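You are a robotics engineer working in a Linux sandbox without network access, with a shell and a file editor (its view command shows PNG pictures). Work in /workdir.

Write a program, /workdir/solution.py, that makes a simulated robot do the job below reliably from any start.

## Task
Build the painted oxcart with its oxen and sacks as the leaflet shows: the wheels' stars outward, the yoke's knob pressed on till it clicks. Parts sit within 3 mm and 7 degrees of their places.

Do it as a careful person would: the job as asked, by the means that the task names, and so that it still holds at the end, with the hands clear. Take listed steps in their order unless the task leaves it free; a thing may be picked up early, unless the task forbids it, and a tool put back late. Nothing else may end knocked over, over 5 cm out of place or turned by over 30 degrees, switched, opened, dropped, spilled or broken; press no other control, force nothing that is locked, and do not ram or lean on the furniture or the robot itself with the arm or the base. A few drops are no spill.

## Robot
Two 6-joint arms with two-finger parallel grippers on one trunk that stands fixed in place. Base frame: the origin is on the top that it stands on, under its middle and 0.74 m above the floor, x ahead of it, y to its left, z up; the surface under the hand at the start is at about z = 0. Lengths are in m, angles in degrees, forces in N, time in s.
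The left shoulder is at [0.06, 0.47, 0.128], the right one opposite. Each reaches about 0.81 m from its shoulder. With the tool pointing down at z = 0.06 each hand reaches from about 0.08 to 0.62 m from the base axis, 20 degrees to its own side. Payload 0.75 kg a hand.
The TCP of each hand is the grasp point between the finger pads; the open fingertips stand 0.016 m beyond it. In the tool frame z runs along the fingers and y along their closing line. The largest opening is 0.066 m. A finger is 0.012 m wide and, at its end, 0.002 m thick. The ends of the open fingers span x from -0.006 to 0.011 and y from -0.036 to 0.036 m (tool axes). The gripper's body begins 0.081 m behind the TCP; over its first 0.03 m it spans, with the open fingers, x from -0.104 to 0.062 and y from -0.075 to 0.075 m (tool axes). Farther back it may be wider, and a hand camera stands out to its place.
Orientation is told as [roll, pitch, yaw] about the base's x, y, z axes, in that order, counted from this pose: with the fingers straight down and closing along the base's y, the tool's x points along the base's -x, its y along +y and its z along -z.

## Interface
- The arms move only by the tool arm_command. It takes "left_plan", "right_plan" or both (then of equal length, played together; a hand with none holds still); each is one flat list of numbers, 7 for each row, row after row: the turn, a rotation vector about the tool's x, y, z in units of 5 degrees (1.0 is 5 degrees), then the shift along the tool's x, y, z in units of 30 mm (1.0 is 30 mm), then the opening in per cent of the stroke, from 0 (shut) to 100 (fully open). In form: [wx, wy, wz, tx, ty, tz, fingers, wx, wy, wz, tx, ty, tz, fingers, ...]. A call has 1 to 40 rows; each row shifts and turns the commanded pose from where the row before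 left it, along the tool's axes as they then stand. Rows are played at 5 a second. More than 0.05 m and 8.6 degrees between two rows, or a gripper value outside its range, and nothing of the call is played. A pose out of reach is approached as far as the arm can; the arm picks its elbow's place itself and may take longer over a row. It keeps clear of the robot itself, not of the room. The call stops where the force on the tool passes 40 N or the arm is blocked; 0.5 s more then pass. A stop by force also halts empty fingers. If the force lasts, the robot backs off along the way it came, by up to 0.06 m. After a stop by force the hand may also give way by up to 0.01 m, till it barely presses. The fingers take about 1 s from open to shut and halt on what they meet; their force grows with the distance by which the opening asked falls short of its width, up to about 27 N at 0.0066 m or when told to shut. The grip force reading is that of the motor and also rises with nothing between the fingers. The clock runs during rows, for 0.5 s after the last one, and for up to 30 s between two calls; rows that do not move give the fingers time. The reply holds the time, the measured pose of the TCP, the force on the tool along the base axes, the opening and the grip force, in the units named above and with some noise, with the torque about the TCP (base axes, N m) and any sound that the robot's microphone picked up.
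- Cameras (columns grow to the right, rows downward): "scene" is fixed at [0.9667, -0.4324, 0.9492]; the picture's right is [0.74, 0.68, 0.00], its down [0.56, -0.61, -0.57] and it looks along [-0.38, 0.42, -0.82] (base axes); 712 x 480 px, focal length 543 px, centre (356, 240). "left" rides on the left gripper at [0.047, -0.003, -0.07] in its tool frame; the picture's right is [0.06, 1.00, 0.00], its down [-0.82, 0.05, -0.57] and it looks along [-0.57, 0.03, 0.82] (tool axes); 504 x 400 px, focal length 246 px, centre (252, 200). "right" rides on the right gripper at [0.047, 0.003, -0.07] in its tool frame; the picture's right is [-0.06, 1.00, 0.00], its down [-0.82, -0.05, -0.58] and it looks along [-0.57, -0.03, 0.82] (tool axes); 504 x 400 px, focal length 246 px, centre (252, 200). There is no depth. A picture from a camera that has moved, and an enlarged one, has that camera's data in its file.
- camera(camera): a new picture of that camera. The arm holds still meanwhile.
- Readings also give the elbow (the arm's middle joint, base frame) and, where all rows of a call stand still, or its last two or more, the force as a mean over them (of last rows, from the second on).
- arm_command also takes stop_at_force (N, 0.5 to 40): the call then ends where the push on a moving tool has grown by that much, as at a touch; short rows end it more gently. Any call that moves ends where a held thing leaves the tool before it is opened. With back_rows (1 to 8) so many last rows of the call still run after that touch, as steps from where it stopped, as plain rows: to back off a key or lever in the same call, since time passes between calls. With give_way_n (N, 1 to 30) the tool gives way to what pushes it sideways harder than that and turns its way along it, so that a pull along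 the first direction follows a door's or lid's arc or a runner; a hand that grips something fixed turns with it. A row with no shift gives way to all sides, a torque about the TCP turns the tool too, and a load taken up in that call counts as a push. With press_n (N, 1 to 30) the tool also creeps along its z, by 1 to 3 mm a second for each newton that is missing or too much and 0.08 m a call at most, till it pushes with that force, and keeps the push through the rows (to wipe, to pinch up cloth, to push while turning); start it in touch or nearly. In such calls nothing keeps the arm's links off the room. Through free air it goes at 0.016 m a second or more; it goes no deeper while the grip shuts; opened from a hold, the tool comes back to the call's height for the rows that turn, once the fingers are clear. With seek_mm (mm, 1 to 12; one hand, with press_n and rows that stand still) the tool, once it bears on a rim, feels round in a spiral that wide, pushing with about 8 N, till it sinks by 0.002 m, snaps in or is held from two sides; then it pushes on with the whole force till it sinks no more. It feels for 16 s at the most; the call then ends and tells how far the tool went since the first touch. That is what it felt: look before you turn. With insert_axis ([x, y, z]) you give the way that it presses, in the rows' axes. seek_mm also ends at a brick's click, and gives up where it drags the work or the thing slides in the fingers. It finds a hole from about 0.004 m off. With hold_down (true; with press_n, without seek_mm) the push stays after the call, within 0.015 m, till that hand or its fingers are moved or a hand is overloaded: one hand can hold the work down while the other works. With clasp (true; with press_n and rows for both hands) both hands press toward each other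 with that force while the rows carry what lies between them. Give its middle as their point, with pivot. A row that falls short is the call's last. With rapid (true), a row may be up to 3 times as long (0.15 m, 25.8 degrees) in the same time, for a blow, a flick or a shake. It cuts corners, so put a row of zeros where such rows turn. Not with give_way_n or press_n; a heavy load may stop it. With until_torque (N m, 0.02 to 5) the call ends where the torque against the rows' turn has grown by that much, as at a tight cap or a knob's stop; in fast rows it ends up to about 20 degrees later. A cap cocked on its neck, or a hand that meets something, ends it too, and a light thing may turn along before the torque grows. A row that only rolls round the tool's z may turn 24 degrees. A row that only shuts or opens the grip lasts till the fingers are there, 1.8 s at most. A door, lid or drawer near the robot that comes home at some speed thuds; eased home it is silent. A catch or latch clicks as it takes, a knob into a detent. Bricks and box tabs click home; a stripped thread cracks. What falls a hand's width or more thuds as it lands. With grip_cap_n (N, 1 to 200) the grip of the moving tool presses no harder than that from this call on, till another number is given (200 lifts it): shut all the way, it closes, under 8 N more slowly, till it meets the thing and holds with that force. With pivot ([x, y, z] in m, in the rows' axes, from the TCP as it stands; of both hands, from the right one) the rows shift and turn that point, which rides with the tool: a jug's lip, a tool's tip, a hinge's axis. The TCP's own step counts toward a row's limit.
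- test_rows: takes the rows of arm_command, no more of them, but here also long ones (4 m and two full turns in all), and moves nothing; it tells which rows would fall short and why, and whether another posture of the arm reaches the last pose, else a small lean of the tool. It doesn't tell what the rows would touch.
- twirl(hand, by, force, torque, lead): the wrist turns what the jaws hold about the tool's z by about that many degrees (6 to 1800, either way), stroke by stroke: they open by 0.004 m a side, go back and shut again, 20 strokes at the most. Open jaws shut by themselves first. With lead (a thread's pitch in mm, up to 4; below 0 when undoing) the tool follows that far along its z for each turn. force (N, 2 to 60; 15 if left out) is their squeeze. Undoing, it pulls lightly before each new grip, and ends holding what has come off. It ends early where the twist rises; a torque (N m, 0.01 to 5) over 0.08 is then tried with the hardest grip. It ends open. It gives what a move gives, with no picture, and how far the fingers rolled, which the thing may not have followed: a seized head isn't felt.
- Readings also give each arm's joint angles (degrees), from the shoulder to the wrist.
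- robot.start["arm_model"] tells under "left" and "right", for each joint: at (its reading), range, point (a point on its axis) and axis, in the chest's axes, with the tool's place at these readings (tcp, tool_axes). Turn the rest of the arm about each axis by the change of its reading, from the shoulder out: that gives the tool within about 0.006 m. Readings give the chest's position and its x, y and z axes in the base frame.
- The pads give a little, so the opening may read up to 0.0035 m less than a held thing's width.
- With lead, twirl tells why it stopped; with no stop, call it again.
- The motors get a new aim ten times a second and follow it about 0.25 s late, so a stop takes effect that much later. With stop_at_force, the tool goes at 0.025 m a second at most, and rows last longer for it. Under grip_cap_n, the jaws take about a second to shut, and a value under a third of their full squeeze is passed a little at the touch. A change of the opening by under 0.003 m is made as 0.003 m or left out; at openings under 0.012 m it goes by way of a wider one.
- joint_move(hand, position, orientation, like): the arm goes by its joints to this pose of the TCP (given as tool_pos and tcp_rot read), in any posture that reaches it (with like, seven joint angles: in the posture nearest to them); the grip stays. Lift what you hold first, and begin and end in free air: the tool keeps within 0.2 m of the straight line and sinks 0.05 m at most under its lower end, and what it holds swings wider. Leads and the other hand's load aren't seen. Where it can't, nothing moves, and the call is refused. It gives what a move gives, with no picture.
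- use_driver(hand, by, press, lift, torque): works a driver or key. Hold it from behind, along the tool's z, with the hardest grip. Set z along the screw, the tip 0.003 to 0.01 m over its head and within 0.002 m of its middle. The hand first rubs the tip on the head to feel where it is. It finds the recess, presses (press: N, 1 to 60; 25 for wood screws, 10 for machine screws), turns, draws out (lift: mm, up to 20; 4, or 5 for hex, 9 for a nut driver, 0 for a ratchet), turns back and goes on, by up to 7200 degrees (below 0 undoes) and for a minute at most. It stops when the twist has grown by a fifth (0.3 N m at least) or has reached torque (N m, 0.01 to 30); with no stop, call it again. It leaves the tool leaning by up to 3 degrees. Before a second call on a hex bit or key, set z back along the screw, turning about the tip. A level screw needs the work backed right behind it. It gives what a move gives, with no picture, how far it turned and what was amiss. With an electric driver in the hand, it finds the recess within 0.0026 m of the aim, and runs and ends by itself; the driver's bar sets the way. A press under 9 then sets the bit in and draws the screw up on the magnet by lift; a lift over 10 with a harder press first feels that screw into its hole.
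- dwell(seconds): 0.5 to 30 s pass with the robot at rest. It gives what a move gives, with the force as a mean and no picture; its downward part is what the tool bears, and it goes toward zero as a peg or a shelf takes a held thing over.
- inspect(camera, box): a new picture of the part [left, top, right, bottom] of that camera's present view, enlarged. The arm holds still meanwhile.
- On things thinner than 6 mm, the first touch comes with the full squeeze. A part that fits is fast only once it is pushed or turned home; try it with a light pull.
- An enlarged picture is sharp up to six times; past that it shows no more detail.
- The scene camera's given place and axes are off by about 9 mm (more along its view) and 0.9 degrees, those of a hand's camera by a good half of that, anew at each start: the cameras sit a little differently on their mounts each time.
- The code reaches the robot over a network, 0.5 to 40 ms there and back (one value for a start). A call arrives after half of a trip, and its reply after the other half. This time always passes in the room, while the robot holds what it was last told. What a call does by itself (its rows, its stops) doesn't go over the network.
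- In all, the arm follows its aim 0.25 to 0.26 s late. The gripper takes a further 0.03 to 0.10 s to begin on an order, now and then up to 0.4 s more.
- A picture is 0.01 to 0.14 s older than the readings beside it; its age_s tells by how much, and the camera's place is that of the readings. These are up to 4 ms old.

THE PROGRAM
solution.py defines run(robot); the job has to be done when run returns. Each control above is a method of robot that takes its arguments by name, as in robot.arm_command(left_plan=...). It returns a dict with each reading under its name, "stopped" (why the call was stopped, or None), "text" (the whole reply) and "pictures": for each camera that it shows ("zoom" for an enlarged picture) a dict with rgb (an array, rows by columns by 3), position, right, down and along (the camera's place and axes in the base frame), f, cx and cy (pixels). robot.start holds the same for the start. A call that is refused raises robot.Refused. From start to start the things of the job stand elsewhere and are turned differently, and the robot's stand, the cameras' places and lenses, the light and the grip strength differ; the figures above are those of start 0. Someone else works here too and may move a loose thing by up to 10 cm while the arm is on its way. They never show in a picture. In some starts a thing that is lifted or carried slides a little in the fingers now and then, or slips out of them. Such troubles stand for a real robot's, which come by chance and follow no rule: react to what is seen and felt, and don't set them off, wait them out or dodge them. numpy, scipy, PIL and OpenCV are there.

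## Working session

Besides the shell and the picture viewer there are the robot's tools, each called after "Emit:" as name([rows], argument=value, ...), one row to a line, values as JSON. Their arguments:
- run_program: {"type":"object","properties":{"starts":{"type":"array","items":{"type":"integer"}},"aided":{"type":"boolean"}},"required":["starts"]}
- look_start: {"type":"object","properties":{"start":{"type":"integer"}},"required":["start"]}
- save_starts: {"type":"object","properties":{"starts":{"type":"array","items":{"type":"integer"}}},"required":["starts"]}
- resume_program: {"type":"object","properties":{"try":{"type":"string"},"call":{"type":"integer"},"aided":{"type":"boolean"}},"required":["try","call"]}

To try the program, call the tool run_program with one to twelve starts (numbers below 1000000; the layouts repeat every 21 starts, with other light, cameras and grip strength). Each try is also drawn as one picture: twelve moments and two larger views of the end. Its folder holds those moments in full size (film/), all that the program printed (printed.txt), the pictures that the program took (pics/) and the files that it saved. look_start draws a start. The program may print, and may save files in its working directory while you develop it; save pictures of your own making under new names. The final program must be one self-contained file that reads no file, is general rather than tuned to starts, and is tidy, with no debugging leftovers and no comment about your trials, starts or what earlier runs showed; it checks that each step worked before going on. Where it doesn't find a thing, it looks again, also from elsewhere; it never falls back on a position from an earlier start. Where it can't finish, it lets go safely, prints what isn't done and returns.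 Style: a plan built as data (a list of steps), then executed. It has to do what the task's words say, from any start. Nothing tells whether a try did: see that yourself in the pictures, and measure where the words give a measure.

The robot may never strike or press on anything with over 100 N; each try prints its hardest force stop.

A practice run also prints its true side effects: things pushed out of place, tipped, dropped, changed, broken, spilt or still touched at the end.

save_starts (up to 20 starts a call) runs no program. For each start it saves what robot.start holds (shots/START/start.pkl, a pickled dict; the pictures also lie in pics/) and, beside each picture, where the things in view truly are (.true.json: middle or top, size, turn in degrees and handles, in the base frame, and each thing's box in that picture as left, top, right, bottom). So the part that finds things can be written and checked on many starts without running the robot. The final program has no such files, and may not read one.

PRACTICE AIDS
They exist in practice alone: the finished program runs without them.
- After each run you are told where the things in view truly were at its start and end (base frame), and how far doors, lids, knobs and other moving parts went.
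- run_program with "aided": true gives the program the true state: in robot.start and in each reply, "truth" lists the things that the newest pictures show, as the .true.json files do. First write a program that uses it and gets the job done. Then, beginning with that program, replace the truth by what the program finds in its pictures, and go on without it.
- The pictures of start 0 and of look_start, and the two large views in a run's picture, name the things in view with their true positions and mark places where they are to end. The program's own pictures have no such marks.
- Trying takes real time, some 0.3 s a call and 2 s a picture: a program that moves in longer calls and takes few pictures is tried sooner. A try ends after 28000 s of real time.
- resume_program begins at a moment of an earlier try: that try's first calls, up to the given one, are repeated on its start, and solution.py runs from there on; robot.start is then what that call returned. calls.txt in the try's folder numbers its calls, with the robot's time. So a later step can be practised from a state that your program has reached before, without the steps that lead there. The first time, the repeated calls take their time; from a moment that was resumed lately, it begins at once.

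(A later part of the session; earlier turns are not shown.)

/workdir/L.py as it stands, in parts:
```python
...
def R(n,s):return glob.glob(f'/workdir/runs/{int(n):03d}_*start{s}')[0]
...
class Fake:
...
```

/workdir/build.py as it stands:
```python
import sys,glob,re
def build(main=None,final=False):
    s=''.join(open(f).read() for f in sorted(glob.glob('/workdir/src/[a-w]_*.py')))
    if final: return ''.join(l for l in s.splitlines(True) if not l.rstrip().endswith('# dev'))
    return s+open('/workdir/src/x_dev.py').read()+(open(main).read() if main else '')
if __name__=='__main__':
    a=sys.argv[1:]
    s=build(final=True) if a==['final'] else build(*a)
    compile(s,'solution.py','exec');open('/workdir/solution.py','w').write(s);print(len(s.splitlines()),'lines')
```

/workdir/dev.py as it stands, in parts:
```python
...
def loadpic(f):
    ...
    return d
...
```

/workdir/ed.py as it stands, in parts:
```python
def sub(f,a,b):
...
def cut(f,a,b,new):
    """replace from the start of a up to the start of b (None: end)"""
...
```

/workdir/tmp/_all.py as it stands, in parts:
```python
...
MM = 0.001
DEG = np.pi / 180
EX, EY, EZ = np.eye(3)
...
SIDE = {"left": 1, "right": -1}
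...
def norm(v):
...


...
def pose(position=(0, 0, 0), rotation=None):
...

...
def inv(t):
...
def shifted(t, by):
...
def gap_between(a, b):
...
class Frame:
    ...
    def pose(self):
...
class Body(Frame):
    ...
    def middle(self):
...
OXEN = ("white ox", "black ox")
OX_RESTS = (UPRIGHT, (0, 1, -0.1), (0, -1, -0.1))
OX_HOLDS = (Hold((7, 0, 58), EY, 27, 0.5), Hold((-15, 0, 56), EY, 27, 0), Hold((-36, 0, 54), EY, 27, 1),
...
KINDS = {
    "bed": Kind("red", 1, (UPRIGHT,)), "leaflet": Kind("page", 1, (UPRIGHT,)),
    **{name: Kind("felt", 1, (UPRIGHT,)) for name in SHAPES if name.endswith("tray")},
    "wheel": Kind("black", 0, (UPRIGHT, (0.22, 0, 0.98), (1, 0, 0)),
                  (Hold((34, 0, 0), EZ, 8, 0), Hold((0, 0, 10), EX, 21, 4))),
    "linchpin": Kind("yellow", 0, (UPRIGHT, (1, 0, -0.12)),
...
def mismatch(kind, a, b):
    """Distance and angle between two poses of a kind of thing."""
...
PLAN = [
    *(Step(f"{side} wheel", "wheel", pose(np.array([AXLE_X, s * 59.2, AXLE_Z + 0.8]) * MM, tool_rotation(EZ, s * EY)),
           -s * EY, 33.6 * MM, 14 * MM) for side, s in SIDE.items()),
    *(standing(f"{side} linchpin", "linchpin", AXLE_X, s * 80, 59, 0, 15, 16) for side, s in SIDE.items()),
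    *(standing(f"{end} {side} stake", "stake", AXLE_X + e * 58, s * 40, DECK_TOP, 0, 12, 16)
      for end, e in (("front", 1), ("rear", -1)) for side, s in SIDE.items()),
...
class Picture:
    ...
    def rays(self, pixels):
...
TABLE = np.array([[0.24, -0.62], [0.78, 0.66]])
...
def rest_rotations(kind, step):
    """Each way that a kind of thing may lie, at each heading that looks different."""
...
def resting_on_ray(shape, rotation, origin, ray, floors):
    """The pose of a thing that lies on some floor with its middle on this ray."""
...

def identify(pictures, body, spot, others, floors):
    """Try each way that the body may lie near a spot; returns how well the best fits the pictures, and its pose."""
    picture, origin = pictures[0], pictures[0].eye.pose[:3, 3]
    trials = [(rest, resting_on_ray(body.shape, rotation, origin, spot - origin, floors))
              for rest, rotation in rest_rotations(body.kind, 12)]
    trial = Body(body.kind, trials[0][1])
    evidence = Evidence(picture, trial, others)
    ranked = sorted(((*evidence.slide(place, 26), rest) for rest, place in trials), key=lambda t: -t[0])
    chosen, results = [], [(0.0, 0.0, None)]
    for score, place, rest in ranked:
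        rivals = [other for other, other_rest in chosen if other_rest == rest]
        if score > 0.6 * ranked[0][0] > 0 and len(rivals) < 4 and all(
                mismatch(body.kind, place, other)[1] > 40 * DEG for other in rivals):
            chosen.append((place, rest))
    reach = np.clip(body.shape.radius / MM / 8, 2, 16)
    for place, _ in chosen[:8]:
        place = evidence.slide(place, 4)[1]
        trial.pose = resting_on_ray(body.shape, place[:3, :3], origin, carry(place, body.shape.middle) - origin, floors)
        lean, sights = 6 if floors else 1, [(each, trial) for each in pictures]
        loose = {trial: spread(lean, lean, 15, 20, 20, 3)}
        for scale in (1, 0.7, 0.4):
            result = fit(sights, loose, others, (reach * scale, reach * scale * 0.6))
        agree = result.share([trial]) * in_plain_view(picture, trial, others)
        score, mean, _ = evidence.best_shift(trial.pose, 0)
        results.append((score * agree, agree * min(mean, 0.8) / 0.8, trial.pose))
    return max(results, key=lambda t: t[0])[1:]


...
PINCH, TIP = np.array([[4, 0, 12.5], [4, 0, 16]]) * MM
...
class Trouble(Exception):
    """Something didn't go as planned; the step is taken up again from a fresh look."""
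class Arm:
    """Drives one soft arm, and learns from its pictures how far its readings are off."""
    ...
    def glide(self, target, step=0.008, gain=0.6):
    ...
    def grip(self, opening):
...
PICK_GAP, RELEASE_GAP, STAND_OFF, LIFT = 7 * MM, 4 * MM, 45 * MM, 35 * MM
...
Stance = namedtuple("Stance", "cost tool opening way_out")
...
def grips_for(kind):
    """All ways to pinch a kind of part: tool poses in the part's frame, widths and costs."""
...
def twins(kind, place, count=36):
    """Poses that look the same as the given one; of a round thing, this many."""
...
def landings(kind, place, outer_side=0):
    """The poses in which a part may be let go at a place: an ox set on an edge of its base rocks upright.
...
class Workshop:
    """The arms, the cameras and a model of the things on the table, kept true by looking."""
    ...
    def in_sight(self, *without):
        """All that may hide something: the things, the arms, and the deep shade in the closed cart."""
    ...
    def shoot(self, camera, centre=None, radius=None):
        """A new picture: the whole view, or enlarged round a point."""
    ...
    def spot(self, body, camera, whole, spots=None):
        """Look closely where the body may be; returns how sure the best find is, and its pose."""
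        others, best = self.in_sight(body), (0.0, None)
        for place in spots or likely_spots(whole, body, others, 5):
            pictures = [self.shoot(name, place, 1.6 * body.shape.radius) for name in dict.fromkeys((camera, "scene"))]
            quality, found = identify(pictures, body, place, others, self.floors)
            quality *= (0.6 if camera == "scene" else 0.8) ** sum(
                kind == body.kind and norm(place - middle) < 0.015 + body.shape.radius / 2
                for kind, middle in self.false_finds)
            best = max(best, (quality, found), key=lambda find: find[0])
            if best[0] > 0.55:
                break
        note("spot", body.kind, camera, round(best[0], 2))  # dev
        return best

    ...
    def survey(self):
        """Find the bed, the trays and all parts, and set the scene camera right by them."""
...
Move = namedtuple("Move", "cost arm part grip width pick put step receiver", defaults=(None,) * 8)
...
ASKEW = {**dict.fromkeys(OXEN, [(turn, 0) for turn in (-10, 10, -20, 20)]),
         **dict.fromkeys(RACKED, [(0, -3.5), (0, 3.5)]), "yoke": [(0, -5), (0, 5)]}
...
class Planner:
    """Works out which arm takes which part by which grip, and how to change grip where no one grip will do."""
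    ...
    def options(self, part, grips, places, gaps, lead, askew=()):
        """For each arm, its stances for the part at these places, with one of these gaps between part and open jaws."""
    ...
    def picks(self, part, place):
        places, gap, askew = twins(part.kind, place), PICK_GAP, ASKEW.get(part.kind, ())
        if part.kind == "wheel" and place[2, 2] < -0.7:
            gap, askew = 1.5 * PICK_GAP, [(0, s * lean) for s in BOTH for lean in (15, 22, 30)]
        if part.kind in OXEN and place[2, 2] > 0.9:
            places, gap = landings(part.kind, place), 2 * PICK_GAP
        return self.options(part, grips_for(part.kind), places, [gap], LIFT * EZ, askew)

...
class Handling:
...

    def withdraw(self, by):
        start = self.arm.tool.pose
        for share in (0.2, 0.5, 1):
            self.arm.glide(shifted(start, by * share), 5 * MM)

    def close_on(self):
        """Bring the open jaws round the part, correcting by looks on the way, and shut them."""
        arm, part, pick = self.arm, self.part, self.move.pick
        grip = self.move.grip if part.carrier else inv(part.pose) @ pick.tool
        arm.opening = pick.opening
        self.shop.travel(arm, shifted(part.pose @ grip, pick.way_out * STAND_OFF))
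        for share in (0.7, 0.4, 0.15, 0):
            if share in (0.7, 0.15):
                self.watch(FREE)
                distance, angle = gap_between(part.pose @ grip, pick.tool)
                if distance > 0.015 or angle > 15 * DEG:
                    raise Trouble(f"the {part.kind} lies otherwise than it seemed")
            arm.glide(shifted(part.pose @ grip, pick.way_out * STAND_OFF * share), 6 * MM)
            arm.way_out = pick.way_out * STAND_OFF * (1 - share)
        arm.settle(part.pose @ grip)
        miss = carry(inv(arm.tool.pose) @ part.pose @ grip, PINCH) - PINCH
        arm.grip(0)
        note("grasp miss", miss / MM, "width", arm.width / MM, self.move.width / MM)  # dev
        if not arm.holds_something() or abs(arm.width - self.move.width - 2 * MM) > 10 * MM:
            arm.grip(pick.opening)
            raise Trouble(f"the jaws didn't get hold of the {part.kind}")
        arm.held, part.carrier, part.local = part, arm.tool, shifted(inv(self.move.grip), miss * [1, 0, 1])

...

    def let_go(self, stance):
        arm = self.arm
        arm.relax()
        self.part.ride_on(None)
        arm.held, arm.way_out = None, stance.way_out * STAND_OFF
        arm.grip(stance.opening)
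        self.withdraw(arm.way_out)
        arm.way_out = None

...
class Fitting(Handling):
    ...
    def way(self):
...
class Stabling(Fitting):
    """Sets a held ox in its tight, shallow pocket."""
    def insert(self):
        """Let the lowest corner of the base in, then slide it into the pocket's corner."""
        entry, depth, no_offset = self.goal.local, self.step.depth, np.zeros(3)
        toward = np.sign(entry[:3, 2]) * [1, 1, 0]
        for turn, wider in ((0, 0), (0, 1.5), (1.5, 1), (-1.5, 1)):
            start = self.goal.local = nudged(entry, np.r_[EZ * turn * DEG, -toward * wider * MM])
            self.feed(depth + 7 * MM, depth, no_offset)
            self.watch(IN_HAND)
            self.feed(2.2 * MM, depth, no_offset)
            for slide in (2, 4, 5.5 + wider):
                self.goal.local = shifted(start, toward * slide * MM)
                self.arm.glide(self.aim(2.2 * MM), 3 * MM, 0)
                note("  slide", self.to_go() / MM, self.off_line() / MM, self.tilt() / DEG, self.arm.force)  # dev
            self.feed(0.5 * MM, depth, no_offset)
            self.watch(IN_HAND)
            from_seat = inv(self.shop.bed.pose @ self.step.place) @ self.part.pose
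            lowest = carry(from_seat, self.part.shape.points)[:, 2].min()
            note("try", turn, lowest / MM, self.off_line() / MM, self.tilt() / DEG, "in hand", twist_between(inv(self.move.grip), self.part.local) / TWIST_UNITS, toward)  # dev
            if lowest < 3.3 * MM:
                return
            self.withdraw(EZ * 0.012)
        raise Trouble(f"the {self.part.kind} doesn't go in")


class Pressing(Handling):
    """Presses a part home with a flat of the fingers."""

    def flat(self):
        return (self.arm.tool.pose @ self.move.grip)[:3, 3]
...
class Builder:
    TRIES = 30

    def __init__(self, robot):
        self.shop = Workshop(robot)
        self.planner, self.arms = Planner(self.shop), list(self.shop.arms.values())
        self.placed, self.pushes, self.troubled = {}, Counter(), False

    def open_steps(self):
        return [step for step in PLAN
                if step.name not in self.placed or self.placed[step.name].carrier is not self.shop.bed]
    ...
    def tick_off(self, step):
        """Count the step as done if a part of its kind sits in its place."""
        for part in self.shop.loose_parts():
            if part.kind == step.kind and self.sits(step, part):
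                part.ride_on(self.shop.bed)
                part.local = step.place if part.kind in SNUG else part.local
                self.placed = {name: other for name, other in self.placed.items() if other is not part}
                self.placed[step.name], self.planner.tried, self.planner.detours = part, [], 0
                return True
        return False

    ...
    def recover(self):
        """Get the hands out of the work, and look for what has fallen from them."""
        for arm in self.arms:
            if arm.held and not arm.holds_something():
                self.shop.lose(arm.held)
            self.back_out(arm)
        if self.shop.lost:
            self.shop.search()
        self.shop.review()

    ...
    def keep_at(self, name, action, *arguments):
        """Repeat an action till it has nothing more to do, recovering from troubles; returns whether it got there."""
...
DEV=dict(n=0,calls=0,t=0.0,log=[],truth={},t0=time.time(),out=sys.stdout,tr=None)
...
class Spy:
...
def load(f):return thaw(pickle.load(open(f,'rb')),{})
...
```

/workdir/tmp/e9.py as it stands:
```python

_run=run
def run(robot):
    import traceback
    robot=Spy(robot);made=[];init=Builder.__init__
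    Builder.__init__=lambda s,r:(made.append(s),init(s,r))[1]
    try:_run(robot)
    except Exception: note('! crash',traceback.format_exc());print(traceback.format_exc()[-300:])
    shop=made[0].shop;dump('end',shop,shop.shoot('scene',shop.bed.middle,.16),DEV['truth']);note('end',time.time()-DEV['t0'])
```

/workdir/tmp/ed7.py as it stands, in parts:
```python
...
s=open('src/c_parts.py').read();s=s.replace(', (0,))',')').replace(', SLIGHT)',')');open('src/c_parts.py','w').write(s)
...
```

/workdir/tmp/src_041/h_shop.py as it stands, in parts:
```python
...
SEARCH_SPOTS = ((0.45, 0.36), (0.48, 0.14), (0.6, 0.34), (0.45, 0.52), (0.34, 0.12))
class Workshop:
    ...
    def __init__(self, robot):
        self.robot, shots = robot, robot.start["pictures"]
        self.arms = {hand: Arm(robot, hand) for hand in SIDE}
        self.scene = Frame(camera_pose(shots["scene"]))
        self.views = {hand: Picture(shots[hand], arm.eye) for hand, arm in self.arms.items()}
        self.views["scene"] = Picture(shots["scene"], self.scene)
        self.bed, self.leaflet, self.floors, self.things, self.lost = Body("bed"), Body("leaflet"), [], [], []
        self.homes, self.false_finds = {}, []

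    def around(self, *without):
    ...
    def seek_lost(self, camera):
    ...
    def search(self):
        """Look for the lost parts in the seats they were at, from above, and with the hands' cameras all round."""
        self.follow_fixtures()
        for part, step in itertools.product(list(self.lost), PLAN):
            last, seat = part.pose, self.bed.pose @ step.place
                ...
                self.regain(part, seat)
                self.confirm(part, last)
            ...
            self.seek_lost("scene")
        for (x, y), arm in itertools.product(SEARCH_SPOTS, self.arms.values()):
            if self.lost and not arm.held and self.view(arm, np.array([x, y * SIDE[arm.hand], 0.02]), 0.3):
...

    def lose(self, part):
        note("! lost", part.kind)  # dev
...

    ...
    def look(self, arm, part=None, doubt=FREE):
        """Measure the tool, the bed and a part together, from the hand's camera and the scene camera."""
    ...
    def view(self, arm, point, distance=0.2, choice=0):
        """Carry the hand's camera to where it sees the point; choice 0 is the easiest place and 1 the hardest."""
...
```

```bash
cd /workdir; cat > tmp/ed9.py <<'E'
from ed import *
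sub('c',"(0, 1, -0.1), (0, -1, -0.1))","(0, 1, -0.1), (0, -1, -0.1), (-0.15, 0, 0.99))")
sub('i',"""        places, gap, askew = twins(part.kind, place), PICK_GAP, ASKEW.get(part.kind, ())
""","""        places, gaps, askew = twins(part.kind, place), [1], ASKEW.get(part.kind, ())
""")
sub('i',"gap, askew = 1.5 * PICK_GAP, [","gaps, askew = [1.5], [")
sub('i',"""places, gap = landings(part.kind, place), 2 * PICK_GAP
        return self.options(part, grips_for(part.kind), places, [gap], LIFT * EZ, askew)""","""places, gaps = landings(part.kind, place), [2, 3]
        return self.options(part, grips_for(part.kind), places, PICK_GAP * np.array(gaps), LIFT * EZ, askew)""")
sub('j',"""    def withdraw(self, by):
        start = self.arm.tool.pose
        for share in (0.2, 0.5, 1):
            self.arm.glide(shifted(start, by * share), 5 * MM)
""","""    def withdraw(self, by, swerve=0.0):
        start = self.arm.tool.pose
        for share, bulge in ((0.2, 0.55), (0.5, 1), (1, 0)):
            self.arm.glide(shifted(start, by * share + swerve * bulge), 5 * MM)
""")
sub('j',"""PINCH) - PINCH
        arm.grip(0)
""","""PINCH) - PINCH
        if norm(miss) > 4.5 * MM:
            raise Trouble(f"the jaws don't get round the {part.kind}")
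        arm.grip(0)
""")
sub('j',"""    def let_go(self, stance):
""","""    def let_go(self, stance, swerve=0.0):
""")
sub('j',"""        arm.grip(stance.opening)
        self.withdraw(arm.way_out)
""","""        arm.grip(stance.opening)
        self.withdraw(arm.way_out, swerve)
""")
sub('j',"""            self.withdraw(EZ * 0.012)
        raise Trouble(f"the {self.part.kind} doesn't go in")
""","""            self.withdraw(EZ * 0.012)
        raise Trouble(f"the {self.part.kind} doesn't go in")

    def let_go(self, stance):
        \"\"\"An ox that stays on the rim leans outward and topples at a touch, so the fingers swerve that way.\"\"\"
        outward = self.shop.bed.pose[:3, 1] * np.sign(self.step.place[1, 3])
        super().let_go(stance, outward * (0.33 - stance.way_out @ outward) * STAND_OFF / 2)
""")
sub('h',"""        self.homes, self.false_finds = {}, []
""","""        self.homes, self.false_finds, self.vain_searches = {}, [], 0
""")
cut('h',"        for (x, y), arm in itertools.product(SEARCH_SPOTS","    def lose(self","""        last_seen = [part.middle[:2] for part in self.lost if part.middle[0] > TABLE[0, 0]]
        stops = [(arm, spot) for spot in last_seen for arm in self.arms.values()]
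        stops += [(arm, (x, y * SIDE[hand])) for x, y in SEARCH_SPOTS for hand, arm in self.arms.items()]
        for arm, spot in stops:
            if self.lost and not arm.held and self.view(arm, np.r_[spot, 0.02], 0.3, self.vain_searches % 4 / 6):
                self.look(arm)
                self.seek_lost(arm.hand)
        self.vain_searches = self.vain_searches + 1 if self.lost else 0

""")
sub('k',"""        if self.shop.lost:
            self.shop.search()
""","""        if self.shop.lost and self.shop.vain_searches < self.SEARCHES:
            self.shop.search()
""")
sub('k',"    TRIES = 30\n","    TRIES, SEARCHES = 30, 8\n")
E
cat ed.py; PYTHONPATH=. python3 tmp/ed9.py; sed -n '/def search/,/def missing/p' src/h_shop.py
```

```text
def sub(f,a,b):
    f='/workdir/src/'+[x for x in __import__('os').listdir('/workdir/src') if x.startswith(f+'_')][0]
    s=open(f).read(); assert s.count(a)==1,(f,a,s.count(a)); open(f,'w').write(s.replace(a,b))
def cut(f,a,b,new):
    """replace from the start of a up to the start of b (None: end)"""
    f='/workdir/src/'+[x for x in __import__('os').listdir('/workdir/src') if x.startswith(f+'_')][0]
    s=open(f).read(); assert s.count(a)==1,(f,a,s.count(a)); i=s.index(a); j=s.index(b,i+len(a)) if b else len(s); open(f,'w').write(s[:i]+new+s[j:])
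    def search(self):
        """Look for the lost parts in the seats they were at, from above, and with the hands' cameras all round."""
        self.follow_fixtures()
        for part, step in itertools.product(list(self.lost), PLAN):
            last, seat = part.pose, self.bed.pose @ step.place
            if part in self.lost and part.kind == step.kind and gap_between(last, seat)[0] < step.depth + 0.012:
                self.regain(part, seat)
                self.confirm(part, last)
        if self.lost:
            self.park(*self.arms.values())
            self.seek_lost("scene")
        last_seen = [part.middle[:2] for part in self.lost if part.middle[0] > TABLE[0, 0]]
        stops = [(arm, spot) for spot in last_seen for arm in self.arms.values()]
        stops += [(arm, (x, y * SIDE[hand])) for x, y in SEARCH_SPOTS for hand, arm in self.arms.items()]
        for arm, spot in stops:
            if self.lost and not arm.held and self.view(arm, np.r_[spot, 0.02], 0.3, self.vain_searches % 4 / 6):
                self.look(arm)
                self.seek_lost(arm.hand)
        self.vain_searches = self.vain_searches + 1 if self.lost else 0

    def lose(self, part):
        note("! lost", part.kind)  # dev
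        for arm in self.arms.values():
            arm.held = None if arm.held is part else arm.held
        part.ride_on(None)
        self.things.remove(part)
        self.lost.append(part)
        self.false_finds.append((part.kind, part.middle))

    def missing(self, part, picture):
```

```bash
cd /workdir; cat > tmp/ed10.py <<'E'
from ed import *
sub('k',"""self.planner.detours = part, [], 0
""","""self.planner.detours = part, [], 0
                self.shop.vain_searches = 0
""")
E
PYTHONPATH=. python3 tmp/ed10.py; cat > tmp/r7.py <<'E'
TOPPLE=False
def run(robot):
    import traceback
    robot=Spy(robot);shop,arm,P,marks,parts,tr=load('/workdir/runs/041_start113/look144.pkl');shop.robot=robot;shop.vain_searches=0
    for a in shop.arms.values():a.robot=robot
    ox=parts[0];c=ox.middle
    b=object.__new__(Builder);b.shop=shop;b.planner=Planner(shop);b.arms=list(shop.arms.values());b.pushes=Counter();b.troubled=False
    b.placed={s.name:t for s in PLAN for t in shop.things if t.carrier is shop.bed and t.kind==s.kind and gap_between(t.local,s.place)[0]<.01}
    def snap(w):
        shop.shoot('scene',c,.09)
        print(w,(arm.tool.pose[:3,3]/MM),[(t['centre'],t['yaw'],t.get('tilt')) for v in ([DEV['truth']] if isinstance(DEV['truth'],list) else DEV['truth'].values()) for t in v if t['name']=='white ox'][:1])
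    step=b.open_steps()[0];put=Stance(0,arm.tool.pose,0.0363,np.array([-0.38,-0.03,0.93]))
    f=Stabling(shop,Move(0,arm,ox,inv(ox.local),0.027,None,put,step))
    g=Arm.glide
    Arm.glide=lambda *a,**k:(g(*a,**k),snap('g'))
    if TOPPLE:
        arm.grip(0.0363);arm.glide(shifted(arm.tool.pose,np.array([-.28,.96,0])*0.014),3*MM)
    f.let_go(put);Arm.glide=g
    if TOPPLE:
        ox.pose=shop.bed.pose@step.place;shop.lose(ox);b.troubled=True
        try:print(b.keep_at(step.name,b.advance,step))
        except Exception:print(traceback.format_exc()[-600:])
E
python3 build.py tmp/r7.py
```

```text
2579 lines
```

Emit:
resume_program(try="041_start113", call=1528, aided=true)

```text
start 113: the program ran to its end; ended at 1543 s after 8 calls; force stops 0; side effects: none; picture: runs/043_start113/film.png
truly, at the start (base frame, m): oxcart bed middle [0.435, 0.067, 0.056], turned -91.0 degrees; oxcart wheel middle [0.369, -0.356, 0.061], turned -93.0 degrees; linchpin middle [0.456, -0.323, 0.025], turned 123.0 degrees; grooved stake middle [0.473, -0.292, 0.045], turned 90.0 degrees; grooved stake middle [0.473, -0.232, 0.045], turned 90.0 degrees; cart side middle [0.368, -0.283, 0.034], turned -180.0 degrees; cart gate middle [0.327, -0.183, 0.04], turned 90.0 degrees; toy coffee sack middle [0.408, -0.21, 0.044], turned 103.0 degrees; white ox middle [0.504, -0.117, 0.05], turned 31.0 degrees; oxcart wheel middle [0.364, 0.459, 0.061], turned -87.0 degrees; linchpin middle [0.415, 0.495, 0.015], turned -20.0 degrees; grooved stake middle [0.47, 0.397, 0.045], turned 91.0 degrees; grooved stake middle [0.471, 0.337, 0.045], turned 91.0 degrees; cart side middle [0.365, 0.385, 0.034], turned -179.0 degrees; cart gate middle [0.327, 0.285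, 0.04], turned 91.0 degrees; toy coffee sack middle [0.419, 0.215, 0.044], turned -59.0 degrees
truly, at the end (base frame, m): oxcart bed middle [0.446, 0.042, 0.056], turned -74.0 degrees; oxcart wheel middle [0.535, 0.001, 0.069], turned -165.0 degrees; linchpin middle [0.54, -0.015, 0.074], turned 72.0 degrees; grooved stake middle [0.585, 0.038, 0.112], turned 106.0 degrees; grooved stake middle [0.473, 0.007, 0.112], turned 106.0 degrees; cart side middle [0.528, 0.022, 0.116], turned 15.0 degrees; cart gate middle [0.462, 0.045, 0.122], turned 106.0 degrees; toy coffee sack middle [0.49, 0.052, 0.126], turned -71.0 degrees; white ox middle [0.349, 0.063, 0.059], turned -75.0 degrees; oxcart wheel middle [0.501, 0.123, 0.069], turned 16.0 degrees; linchpin middle [0.497, 0.139, 0.074], turned -79.0 degrees; grooved stake middle [0.451, 0.084, 0.112], turned 16.0 degrees; grooved stake middle [0.563, 0.116, 0.112], turned 16.0 degrees; cart side middle [0.507, 0.099, 0.116], turned 16.0 degrees; cart gate middle [0.574, 0.076, 0.122], turned -74.0 degrees; toy coffee sack middle [0.541, 0.066, 0.126], turned -14.0 degrees
g [356.88  70.65 100.47] [([0.349, 0.063, 0.059], -75.0, 12)]
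g [351.2   73.73 115.21] [([0.349, 0.063, 0.059], -75.0, 12)]
g [343.6   67.74 137.52] [([0.349, 0.063, 0.059], -75.0, 12)]
```

```bash
cd /workdir; sed -i 's/^TOPPLE=False/TOPPLE=True/' tmp/r7.py; python3 build.py tmp/r7.py
```

```text
2579 lines
```

Emit:
resume_program(try="041_start113", call=1528, aided=true)

```text
start 113: the program ran to its end; ended at 1566 s after 30 calls; force stops 0; side effects: none; picture: runs/044_start113/film.png
truly, at the start (base frame, m): oxcart bed middle [0.435, 0.067, 0.056], turned -91.0 degrees; oxcart wheel middle [0.369, -0.356, 0.061], turned -93.0 degrees; linchpin middle [0.456, -0.323, 0.025], turned 123.0 degrees; grooved stake middle [0.473, -0.292, 0.045], turned 90.0 degrees; grooved stake middle [0.473, -0.232, 0.045], turned 90.0 degrees; cart side middle [0.368, -0.283, 0.034], turned -180.0 degrees; cart gate middle [0.327, -0.183, 0.04], turned 90.0 degrees; toy coffee sack middle [0.408, -0.21, 0.044], turned 103.0 degrees; white ox middle [0.504, -0.117, 0.05], turned 31.0 degrees; oxcart wheel middle [0.364, 0.459, 0.061], turned -87.0 degrees; linchpin middle [0.415, 0.495, 0.015], turned -20.0 degrees; grooved stake middle [0.47, 0.397, 0.045], turned 91.0 degrees; grooved stake middle [0.471, 0.337, 0.045], turned 91.0 degrees; cart side middle [0.365, 0.385, 0.034], turned -179.0 degrees; cart gate middle [0.327, 0.285, 0.04], turned 91.0 degrees; toy coffee sack middle [0.419, 0.215, 0.044], turned -59.0 degrees
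truly, at the end (base frame, m): oxcart bed middle [0.446, 0.042, 0.056], turned -74.0 degrees; oxcart wheel middle [0.535, 0.001, 0.069], turned -165.0 degrees; linchpin middle [0.54, -0.015, 0.074], turned 72.0 degrees; grooved stake middle [0.585, 0.038, 0.112], turned 106.0 degrees; grooved stake middle [0.473, 0.007, 0.112], turned 106.0 degrees; cart side middle [0.528, 0.022, 0.116], turned 15.0 degrees; cart gate middle [0.462, 0.045, 0.122], turned 106.0 degrees; toy coffee sack middle [0.49, 0.052, 0.126], turned -71.0 degrees; white ox middle [0.35, 0.057, 0.057], turned -74.0 degrees; grooved stake middle [0.451, 0.084, 0.112], turned 16.0 degrees; grooved stake middle [0.563, 0.116, 0.112], turned 16.0 degrees; cart side middle [0.507, 0.099, 0.116], turned 16.0 degrees; cart gate middle [0.574, 0.076, 0.122], turned -74.0 degrees; toy coffee sack middle [0.541, 0.066, 0.126], turned -14.0 degrees; black ox middle [0.541, 0.263, 0.05], turned 91.0 degrees; ox yoke middle [0.287, -0.388, 0.013], turned 91.0 degrees
g [355.71  83.65 106.12] [([0.348, 0.067, 0.059], -74.0, 15)]
g [355.78  83.33 116.56] [([0.35, 0.057, 0.057], -74.0, 0)]
g [347.46  88.69 130.12] [([0.35, 0.057, 0.057], -74.0, 0)]
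g [335.46  85.33 147.32] [([0.35, 0.057, 0.057], -74.0, 0)]
True
```

```bash
cd /workdir; sed -i 's/np.array(\[-.28,.96,0\])\*0.014/np.array([-.28,.96,-.35])*0.026/' tmp/r7.py; python3 build.py tmp/r7.py
```

```text
2579 lines
```

Emit:
resume_program(try="041_start113", call=1528, aided=true)

```text
start 113: the program crashed; ended at 1540 s after 2 calls; force stops 1, the hardest at 40 N; side effects: oxcart leaflet is still touched; picture: runs/045_start113/film.png
truly, at the start (base frame, m): oxcart bed middle [0.435, 0.067, 0.056], turned -91.0 degrees; oxcart wheel middle [0.369, -0.356, 0.061], turned -93.0 degrees; linchpin middle [0.456, -0.323, 0.025], turned 123.0 degrees; grooved stake middle [0.473, -0.292, 0.045], turned 90.0 degrees; grooved stake middle [0.473, -0.232, 0.045], turned 90.0 degrees; cart side middle [0.368, -0.283, 0.034], turned -180.0 degrees; cart gate middle [0.327, -0.183, 0.04], turned 90.0 degrees; toy coffee sack middle [0.408, -0.21, 0.044], turned 103.0 degrees; white ox middle [0.504, -0.117, 0.05], turned 31.0 degrees; oxcart wheel middle [0.364, 0.459, 0.061], turned -87.0 degrees; linchpin middle [0.415, 0.495, 0.015], turned -20.0 degrees; grooved stake middle [0.47, 0.397, 0.045], turned 91.0 degrees; grooved stake middle [0.471, 0.337, 0.045], turned 91.0 degrees; cart side middle [0.365, 0.385, 0.034], turned -179.0 degrees; cart gate middle [0.327, 0.285, 0.04], turned 91.0 degrees; toy coffee sack middle [0.419, 0.215, 0.044], turned -59.0 degrees
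truly, at the end (base frame, m): oxcart bed middle [0.446, 0.042, 0.056], turned -74.0 degrees; oxcart wheel middle [0.535, 0.001, 0.069], turned -165.0 degrees; linchpin middle [0.54, -0.015, 0.074], turned 72.0 degrees; grooved stake middle [0.585, 0.038, 0.112], turned 106.0 degrees; grooved stake middle [0.473, 0.007, 0.112], turned 106.0 degrees; cart side middle [0.528, 0.022, 0.116], turned 15.0 degrees; cart gate middle [0.462, 0.045, 0.122], turned 106.0 degrees; toy coffee sack middle [0.49, 0.052, 0.126], turned -71.0 degrees; white ox middle [0.349, 0.064, 0.059], turned -74.0 degrees; oxcart wheel middle [0.501, 0.123, 0.069], turned 16.0 degrees; linchpin middle [0.497, 0.139, 0.074], turned -79.0 degrees; grooved stake middle [0.451, 0.084, 0.112], turned 16.0 degrees; grooved stake middle [0.563, 0.116, 0.112], turned 16.0 degrees; cart side middle [0.507, 0.099, 0.116], turned 16.0 degrees; cart gate middle [0.574, 0.076, 0.122], turned -74.0 degrees; toy coffee sack middle [0.541, 0.066, 0.126], turned -14.0 degrees
Traceback (most recent call last):
  File "solution.py", line 2574, in run
    arm.grip(0.0363);arm.glide(shifted(arm.tool.pose,np.array([-.28,.96,-.35])*0.026),3*MM)
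                     ~~~~~~~~~^^^^^^^^^^^^^^^^^^^^^^^^^^^^^^^^^^^^^^^^^^^^^^^^^^^^^^^^^^^^^
  File "solution.py", line 2572, in <lambda>
    Arm.glide=lambda *a,**k:(g(*a,**k),snap('g'))
                             ~^^^^^^^^
  File "solution.py", line 1016, in glide
    self.follow(self.path_through(line(self.tool.pose, target, step, 4 * DEG)), gain)
    ~~~~~~~~~~~^^^^^^^^^^^^^^^^^^^^^^^^^^^^^^^^^^^^^^^^^^^^^^^^^^^^^^^^^^^^^^^^^^^^^^
  File "solution.py", line 1006, in follow
    self.send([arm_frames(self.shoulder, q)[0] for q in commands])
    ~~~~~~~~~^^^^^^^^^^^^^^^^^^^^^^^^^^^^^^^^^^^^^^^^^^^^^^^^^^^^^
  File "solution.py", line 994, in send
    raise Trouble(f"the {self.hand} arm was stopped: {reply['stopped']}")
<run_path>.Trouble: the right arm was stopped: stopped in row 11 (right hand): the force on the tool passed its limit at 40 N (the readings are from after the stop); the commanded pose is now the measured one
```

```bash
cd /workdir; cat > tmp/r8.py <<'E'
def run(robot):
    import traceback
    robot=Spy(robot);shop,arm,P,marks,parts,tr=load('/workdir/runs/041_start113/look145.pkl');shop.robot=robot;shop.vain_searches=0
    for a in shop.arms.values():a.robot=robot
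    b=object.__new__(Builder);b.shop=shop;b.planner=Planner(shop);b.arms=list(shop.arms.values());b.pushes=Counter()
    b.placed={s.name:t for s in PLAN for t in shop.things if t.carrier is shop.bed and t.kind==s.kind and gap_between(t.local,s.place)[0]<.01}
    shop.lose(parts[0]);b.troubled=True;step=b.open_steps()[0];DEV['troubles']=13
    try:print(b.keep_at(step.name,b.advance,step))
    except Exception:print(traceback.format_exc()[-600:])
E
python3 build.py tmp/r8.py
```

```text
2566 lines
```

Emit:
resume_program(try="041_start113", call=1536, aided=true)

```text
start 113: the program ran to its end; ended at 1726 s after 114 calls; force stops 0; side effects: none; picture: runs/046_start113/film.png
truly, at the start (base frame, m): oxcart bed middle [0.435, 0.067, 0.056], turned -91.0 degrees; oxcart wheel middle [0.369, -0.356, 0.061], turned -93.0 degrees; linchpin middle [0.456, -0.323, 0.025], turned 123.0 degrees; grooved stake middle [0.473, -0.292, 0.045], turned 90.0 degrees; grooved stake middle [0.473, -0.232, 0.045], turned 90.0 degrees; cart side middle [0.368, -0.283, 0.034], turned -180.0 degrees; cart gate middle [0.327, -0.183, 0.04], turned 90.0 degrees; toy coffee sack middle [0.408, -0.21, 0.044], turned 103.0 degrees; white ox middle [0.504, -0.117, 0.05], turned 31.0 degrees; oxcart wheel middle [0.364, 0.459, 0.061], turned -87.0 degrees; linchpin middle [0.415, 0.495, 0.015], turned -20.0 degrees; grooved stake middle [0.47, 0.397, 0.045], turned 91.0 degrees; grooved stake middle [0.471, 0.337, 0.045], turned 91.0 degrees; cart side middle [0.365, 0.385, 0.034], turned -179.0 degrees; cart gate middle [0.327, 0.285, 0.04], turned 91.0 degrees; toy coffee sack middle [0.419, 0.215, 0.044], turned -59.0 degrees
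truly, at the end (base frame, m): oxcart bed middle [0.446, 0.042, 0.056], turned -74.0 degrees; oxcart wheel middle [0.535, 0.001, 0.069], turned -165.0 degrees; linchpin middle [0.54, -0.015, 0.074], turned 72.0 degrees; grooved stake middle [0.585, 0.038, 0.112], turned 106.0 degrees; grooved stake middle [0.473, 0.007, 0.112], turned 106.0 degrees; cart side middle [0.528, 0.022, 0.116], turned 15.0 degrees; cart gate middle [0.462, 0.045, 0.122], turned 106.0 degrees; toy coffee sack middle [0.49, 0.052, 0.126], turned -71.0 degrees; white ox middle [0.35, 0.056, 0.057], turned -75.0 degrees; oxcart wheel middle [0.501, 0.123, 0.069], turned 16.0 degrees; linchpin middle [0.497, 0.139, 0.074], turned -79.0 degrees; grooved stake middle [0.451, 0.084, 0.112], turned 16.0 degrees; grooved stake middle [0.563, 0.116, 0.112], turned 16.0 degrees; cart side middle [0.507, 0.099, 0.116], turned 16.0 degrees; cart gate middle [0.574, 0.076, 0.122], turned -74.0 degrees; toy coffee sack middle [0.541, 0.066, 0.126], turned -14.0 degrees
True
```

```bash
cd /workdir; ./G 46 113 0 200 'spot|confirmed|STEP|TROUBLE|left at|grasp' | cut -c1-150; for r in 38 39 41; do grep -h -E "! lost|TROUBLE" runs/0${r}_*/out.txt | grep -v "no white ox" | sed 's/^\[[0-9 ]*\] //' ; done | cut -c1-70 | sort | uniq -c | sort -rn
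```

```text
[10 1559] confirmed white ox [-105.05 0. -101.25 0. -114.25 0.03]
[17 1569] spot white ox scene 0.12
[25 1581] spot white ox left 0.76
[30 1590] confirmed white ox [64.55 0.68 67.45 0.7 ]
[38 1590] STEP GET white ox HAND L 10.49 z [ 0.45 -0.73 -0.52] x [-0.37 -0.68 0.63]
[52 1630] grasp miss [-0.37 0.69 0.45] width 27.0 27.0
[59 1634] STEP PUT white ox HAND L 10.63 z [ 0.22 -0.96 -0.15] x [-0.49 -0.24 0.84]
[75 1669] grasp miss [ 0.19 -0.29 -0.13] width 27.0 27.0
[83 1682] STEP PUT white ox R 1.37 z [ 0.6 0.05 -0.8 ] x [-0.75 -0.31 -0.59]
[110 1724] left at [-1.41 0.1 -0.4 -0.08 -0.71 0.13]
     21 ! lost white ox
      7 ! lost sack
      6 TROUBLE the linchpin has shifted in the fingers, which would be in the
      6 ! lost linchpin
      4 TROUBLE the sack isn't where it should be
      4 TROUBLE the right arm has no clear way
      4 ! lost black ox
      3 TROUBLE the yoke can't be set in from this grip
      3 TROUBLE the black ox isn't where it should be
      2 TROUBLE the sack lies otherwise than it seemed
      2 TROUBLE the right arm was stopped: stopped in row 6 (right hand): the 
      2 TROUBLE the knob can't be set in from this grip
      2 TROUBLE the jaws didn't get hold of the white ox
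      2 TROUBLE the black ox has shifted in the fingers, which would be in the
      2 ! lost yoke
      1 TROUBLE the yoke isn't where it should be
      1 TROUBLE the white ox isn't where it should be
      1 TROUBLE the white ox has shifted in the fingers, which would be in the
      1 TROUBLE the right arm was stopped: stopped in row 7 (right hand): the 
      1 TROUBLE the right arm was stopped: stopped in row 5 (right hand): the 
      1 TROUBLE the right arm was stopped: stopped in row 1 (right hand): the 
      1 TROUBLE the linchpin can't be set in from this grip
      1 TROUBLE the left arm was stopped: stopped in row 2 (left hand): the fo
      1 TROUBLE the knob lies otherwise than it seemed
      1 TROUBLE no black ox is to be seen
      1 ! lost wheel
      1 ! lost knob
```

```bash
cd /workdir; cat > tmp/ed11.py <<'E'
from ed import *
sub('e','''def identify(pictures, body, spot, others, floors):
    """Try each way that the body may lie near a spot; returns how well the best fits the pictures, and its pose."""
    picture, origin = pictures[0], pictures[0].eye.pose[:3, 3]
    trials = [(rest, resting_on_ray(body.shape, rotation, origin, spot - origin, floors))
              for rest, rotation in rest_rotations(body.kind, 12)]
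''','''def identify(pictures, body, spot, others, floors, propped=False):
    """Try each way that the body may lie near a spot; returns how well the best fits the pictures, and its pose.

    A body that is propped up by something may be turned any way at all.
    """
    picture, origin, turns = pictures[0], pictures[0].eye.pose[:3, 3], list(rest_rotations(body.kind, 12))
    if propped:
        turns += [(None, turn) for turn in Rotation.random(1500, random_state=0).as_matrix()]
    trials = [(rest, resting_on_ray(body.shape, turn, origin, spot - origin, floors)) for rest, turn in turns]
''')
sub('h',"identify(pictures, body, place, others, self.floors)","identify(pictures, body, place, others, self.floors, propped)")
sub('h',"""        others, best = self.in_sight(body), (0.0, None)
""","""        others, best, propped = self.in_sight(body), (0.0, None), body in self.lost and self.vain_searches > 0
""")
E
PYTHONPATH=. python3 tmp/ed11.py; cat > tmp/r9.py <<'E'
from L import *
run=R(46,113);print(open(run+'/calls.txt').read().splitlines()[1536+19:1536+26] or open(run+'/calls.txt').read().splitlines()[19:26])
shop,arm,P,marks,parts,tr=load(run+'/look002.pkl');ox=shop.lost[0]
fs=sorted([f for f in glob.glob(run+'/pics/*.png')],key=lambda f:int(f.split('/')[-1].split('_')[0]))
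print([f.split('/')[-1] for f in fs[10:24]])
E
./py tmp/r9.py
```

```text
['1556 1581.5 s camera', '1557 1583.1 s camera', '1558 1584.1 s inspect', '1559 1584.1 s inspect', '1560 1585.9 s inspect', '1561 1586.0 s inspect', '1562 1589.9 s arm_command']
['1612_zoom.png', '1613_zoom.png', '1614_zoom.png', '1615_zoom.png', '1616_zoom.png', '1618_zoom.png', '1619_left.png', '1620_left.png', '1621_zoom.png', '1622_zoom.png', '1623_zoom.png', '1624_zoom.png', '1626_zoom.png', '1627_left.png']
```

```bash
cd /workdir; cat > tmp/r9.py <<'E'
from L import *
def trial(run,k,P=None):
    shop,arm,Q,marks,parts,tr=load(f'{run}/look{k:03d}.pkl');ox=(parts or shop.lost)[0]
    P=[Picture(loadpic(f'{run}/pics/{n}_zoom.png'),e) for n,e in zip(P,(arm.eye,shop.scene))]
    spot=P[0].eye.pose[:3,3];r=P[0].rays(P[0].size/2);spot=spot+r*(0.04-spot[2])/r[2]
    K=KINDS[ox.kind];res=[]
    for rests,pr in ((K.rests,0),(K.rests[:3],0),(K.rests[:3],1),(K.rests,1)):
        KINDS[ox.kind]=K._replace(rests=rests);t=time.time();q,p=identify(P,ox,spot,shop.in_sight(ox),shop.floors,pr);res.append(p)
        print(len(rests),pr,round(q,2),None if p is None or res[0] is None else np.array(mismatch(ox.kind,res[0],p))/[MM,DEG],round(time.time()-t,1))
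    KINDS[ox.kind]=K
trial(R(46,113),2,(1623,1624));trial(R(46,113),2,(1621,1622))
E
./py tmp/r9.py
```

```text
4 0 0.76 [0. 0.] 0.6
3 0 0.0 None 0.3
3 1 0.76 [0.01 0.02] 6.2
4 1 0.76 [0.01 0.02] 6.2
4 0 0.03 [0. 0.] 1.8
3 0 0.03 [0. 0.] 1.7
3 1 0.04 [ 47.57 150.37] 7.4
4 1 0.04 [ 47.57 150.37] 7.8
```

```bash
cd /workdir; cp -r src tmp/src_047; python3 build.py tmp/e9.py; cat > tmp/r10.py <<'E'
from L import *
shop=Workshop(Fake(0));shop.survey();print([(b.kind,(b.middle/MM).round()) for b in shop.things][:3])
E
./py tmp/r10.py | tail -3
```

```text
2570 lines
[0 0] spot leaflet scene 0.96
[0 0] track left tray [0.62 0.6  0.61] [-0.29 -1.51  0.74]
[('bed', array([480.,  23.,  55.])), ('left tray', array([508., 350.,  15.])), ('right tray', array([ 500., -252.,   16.]))]
```

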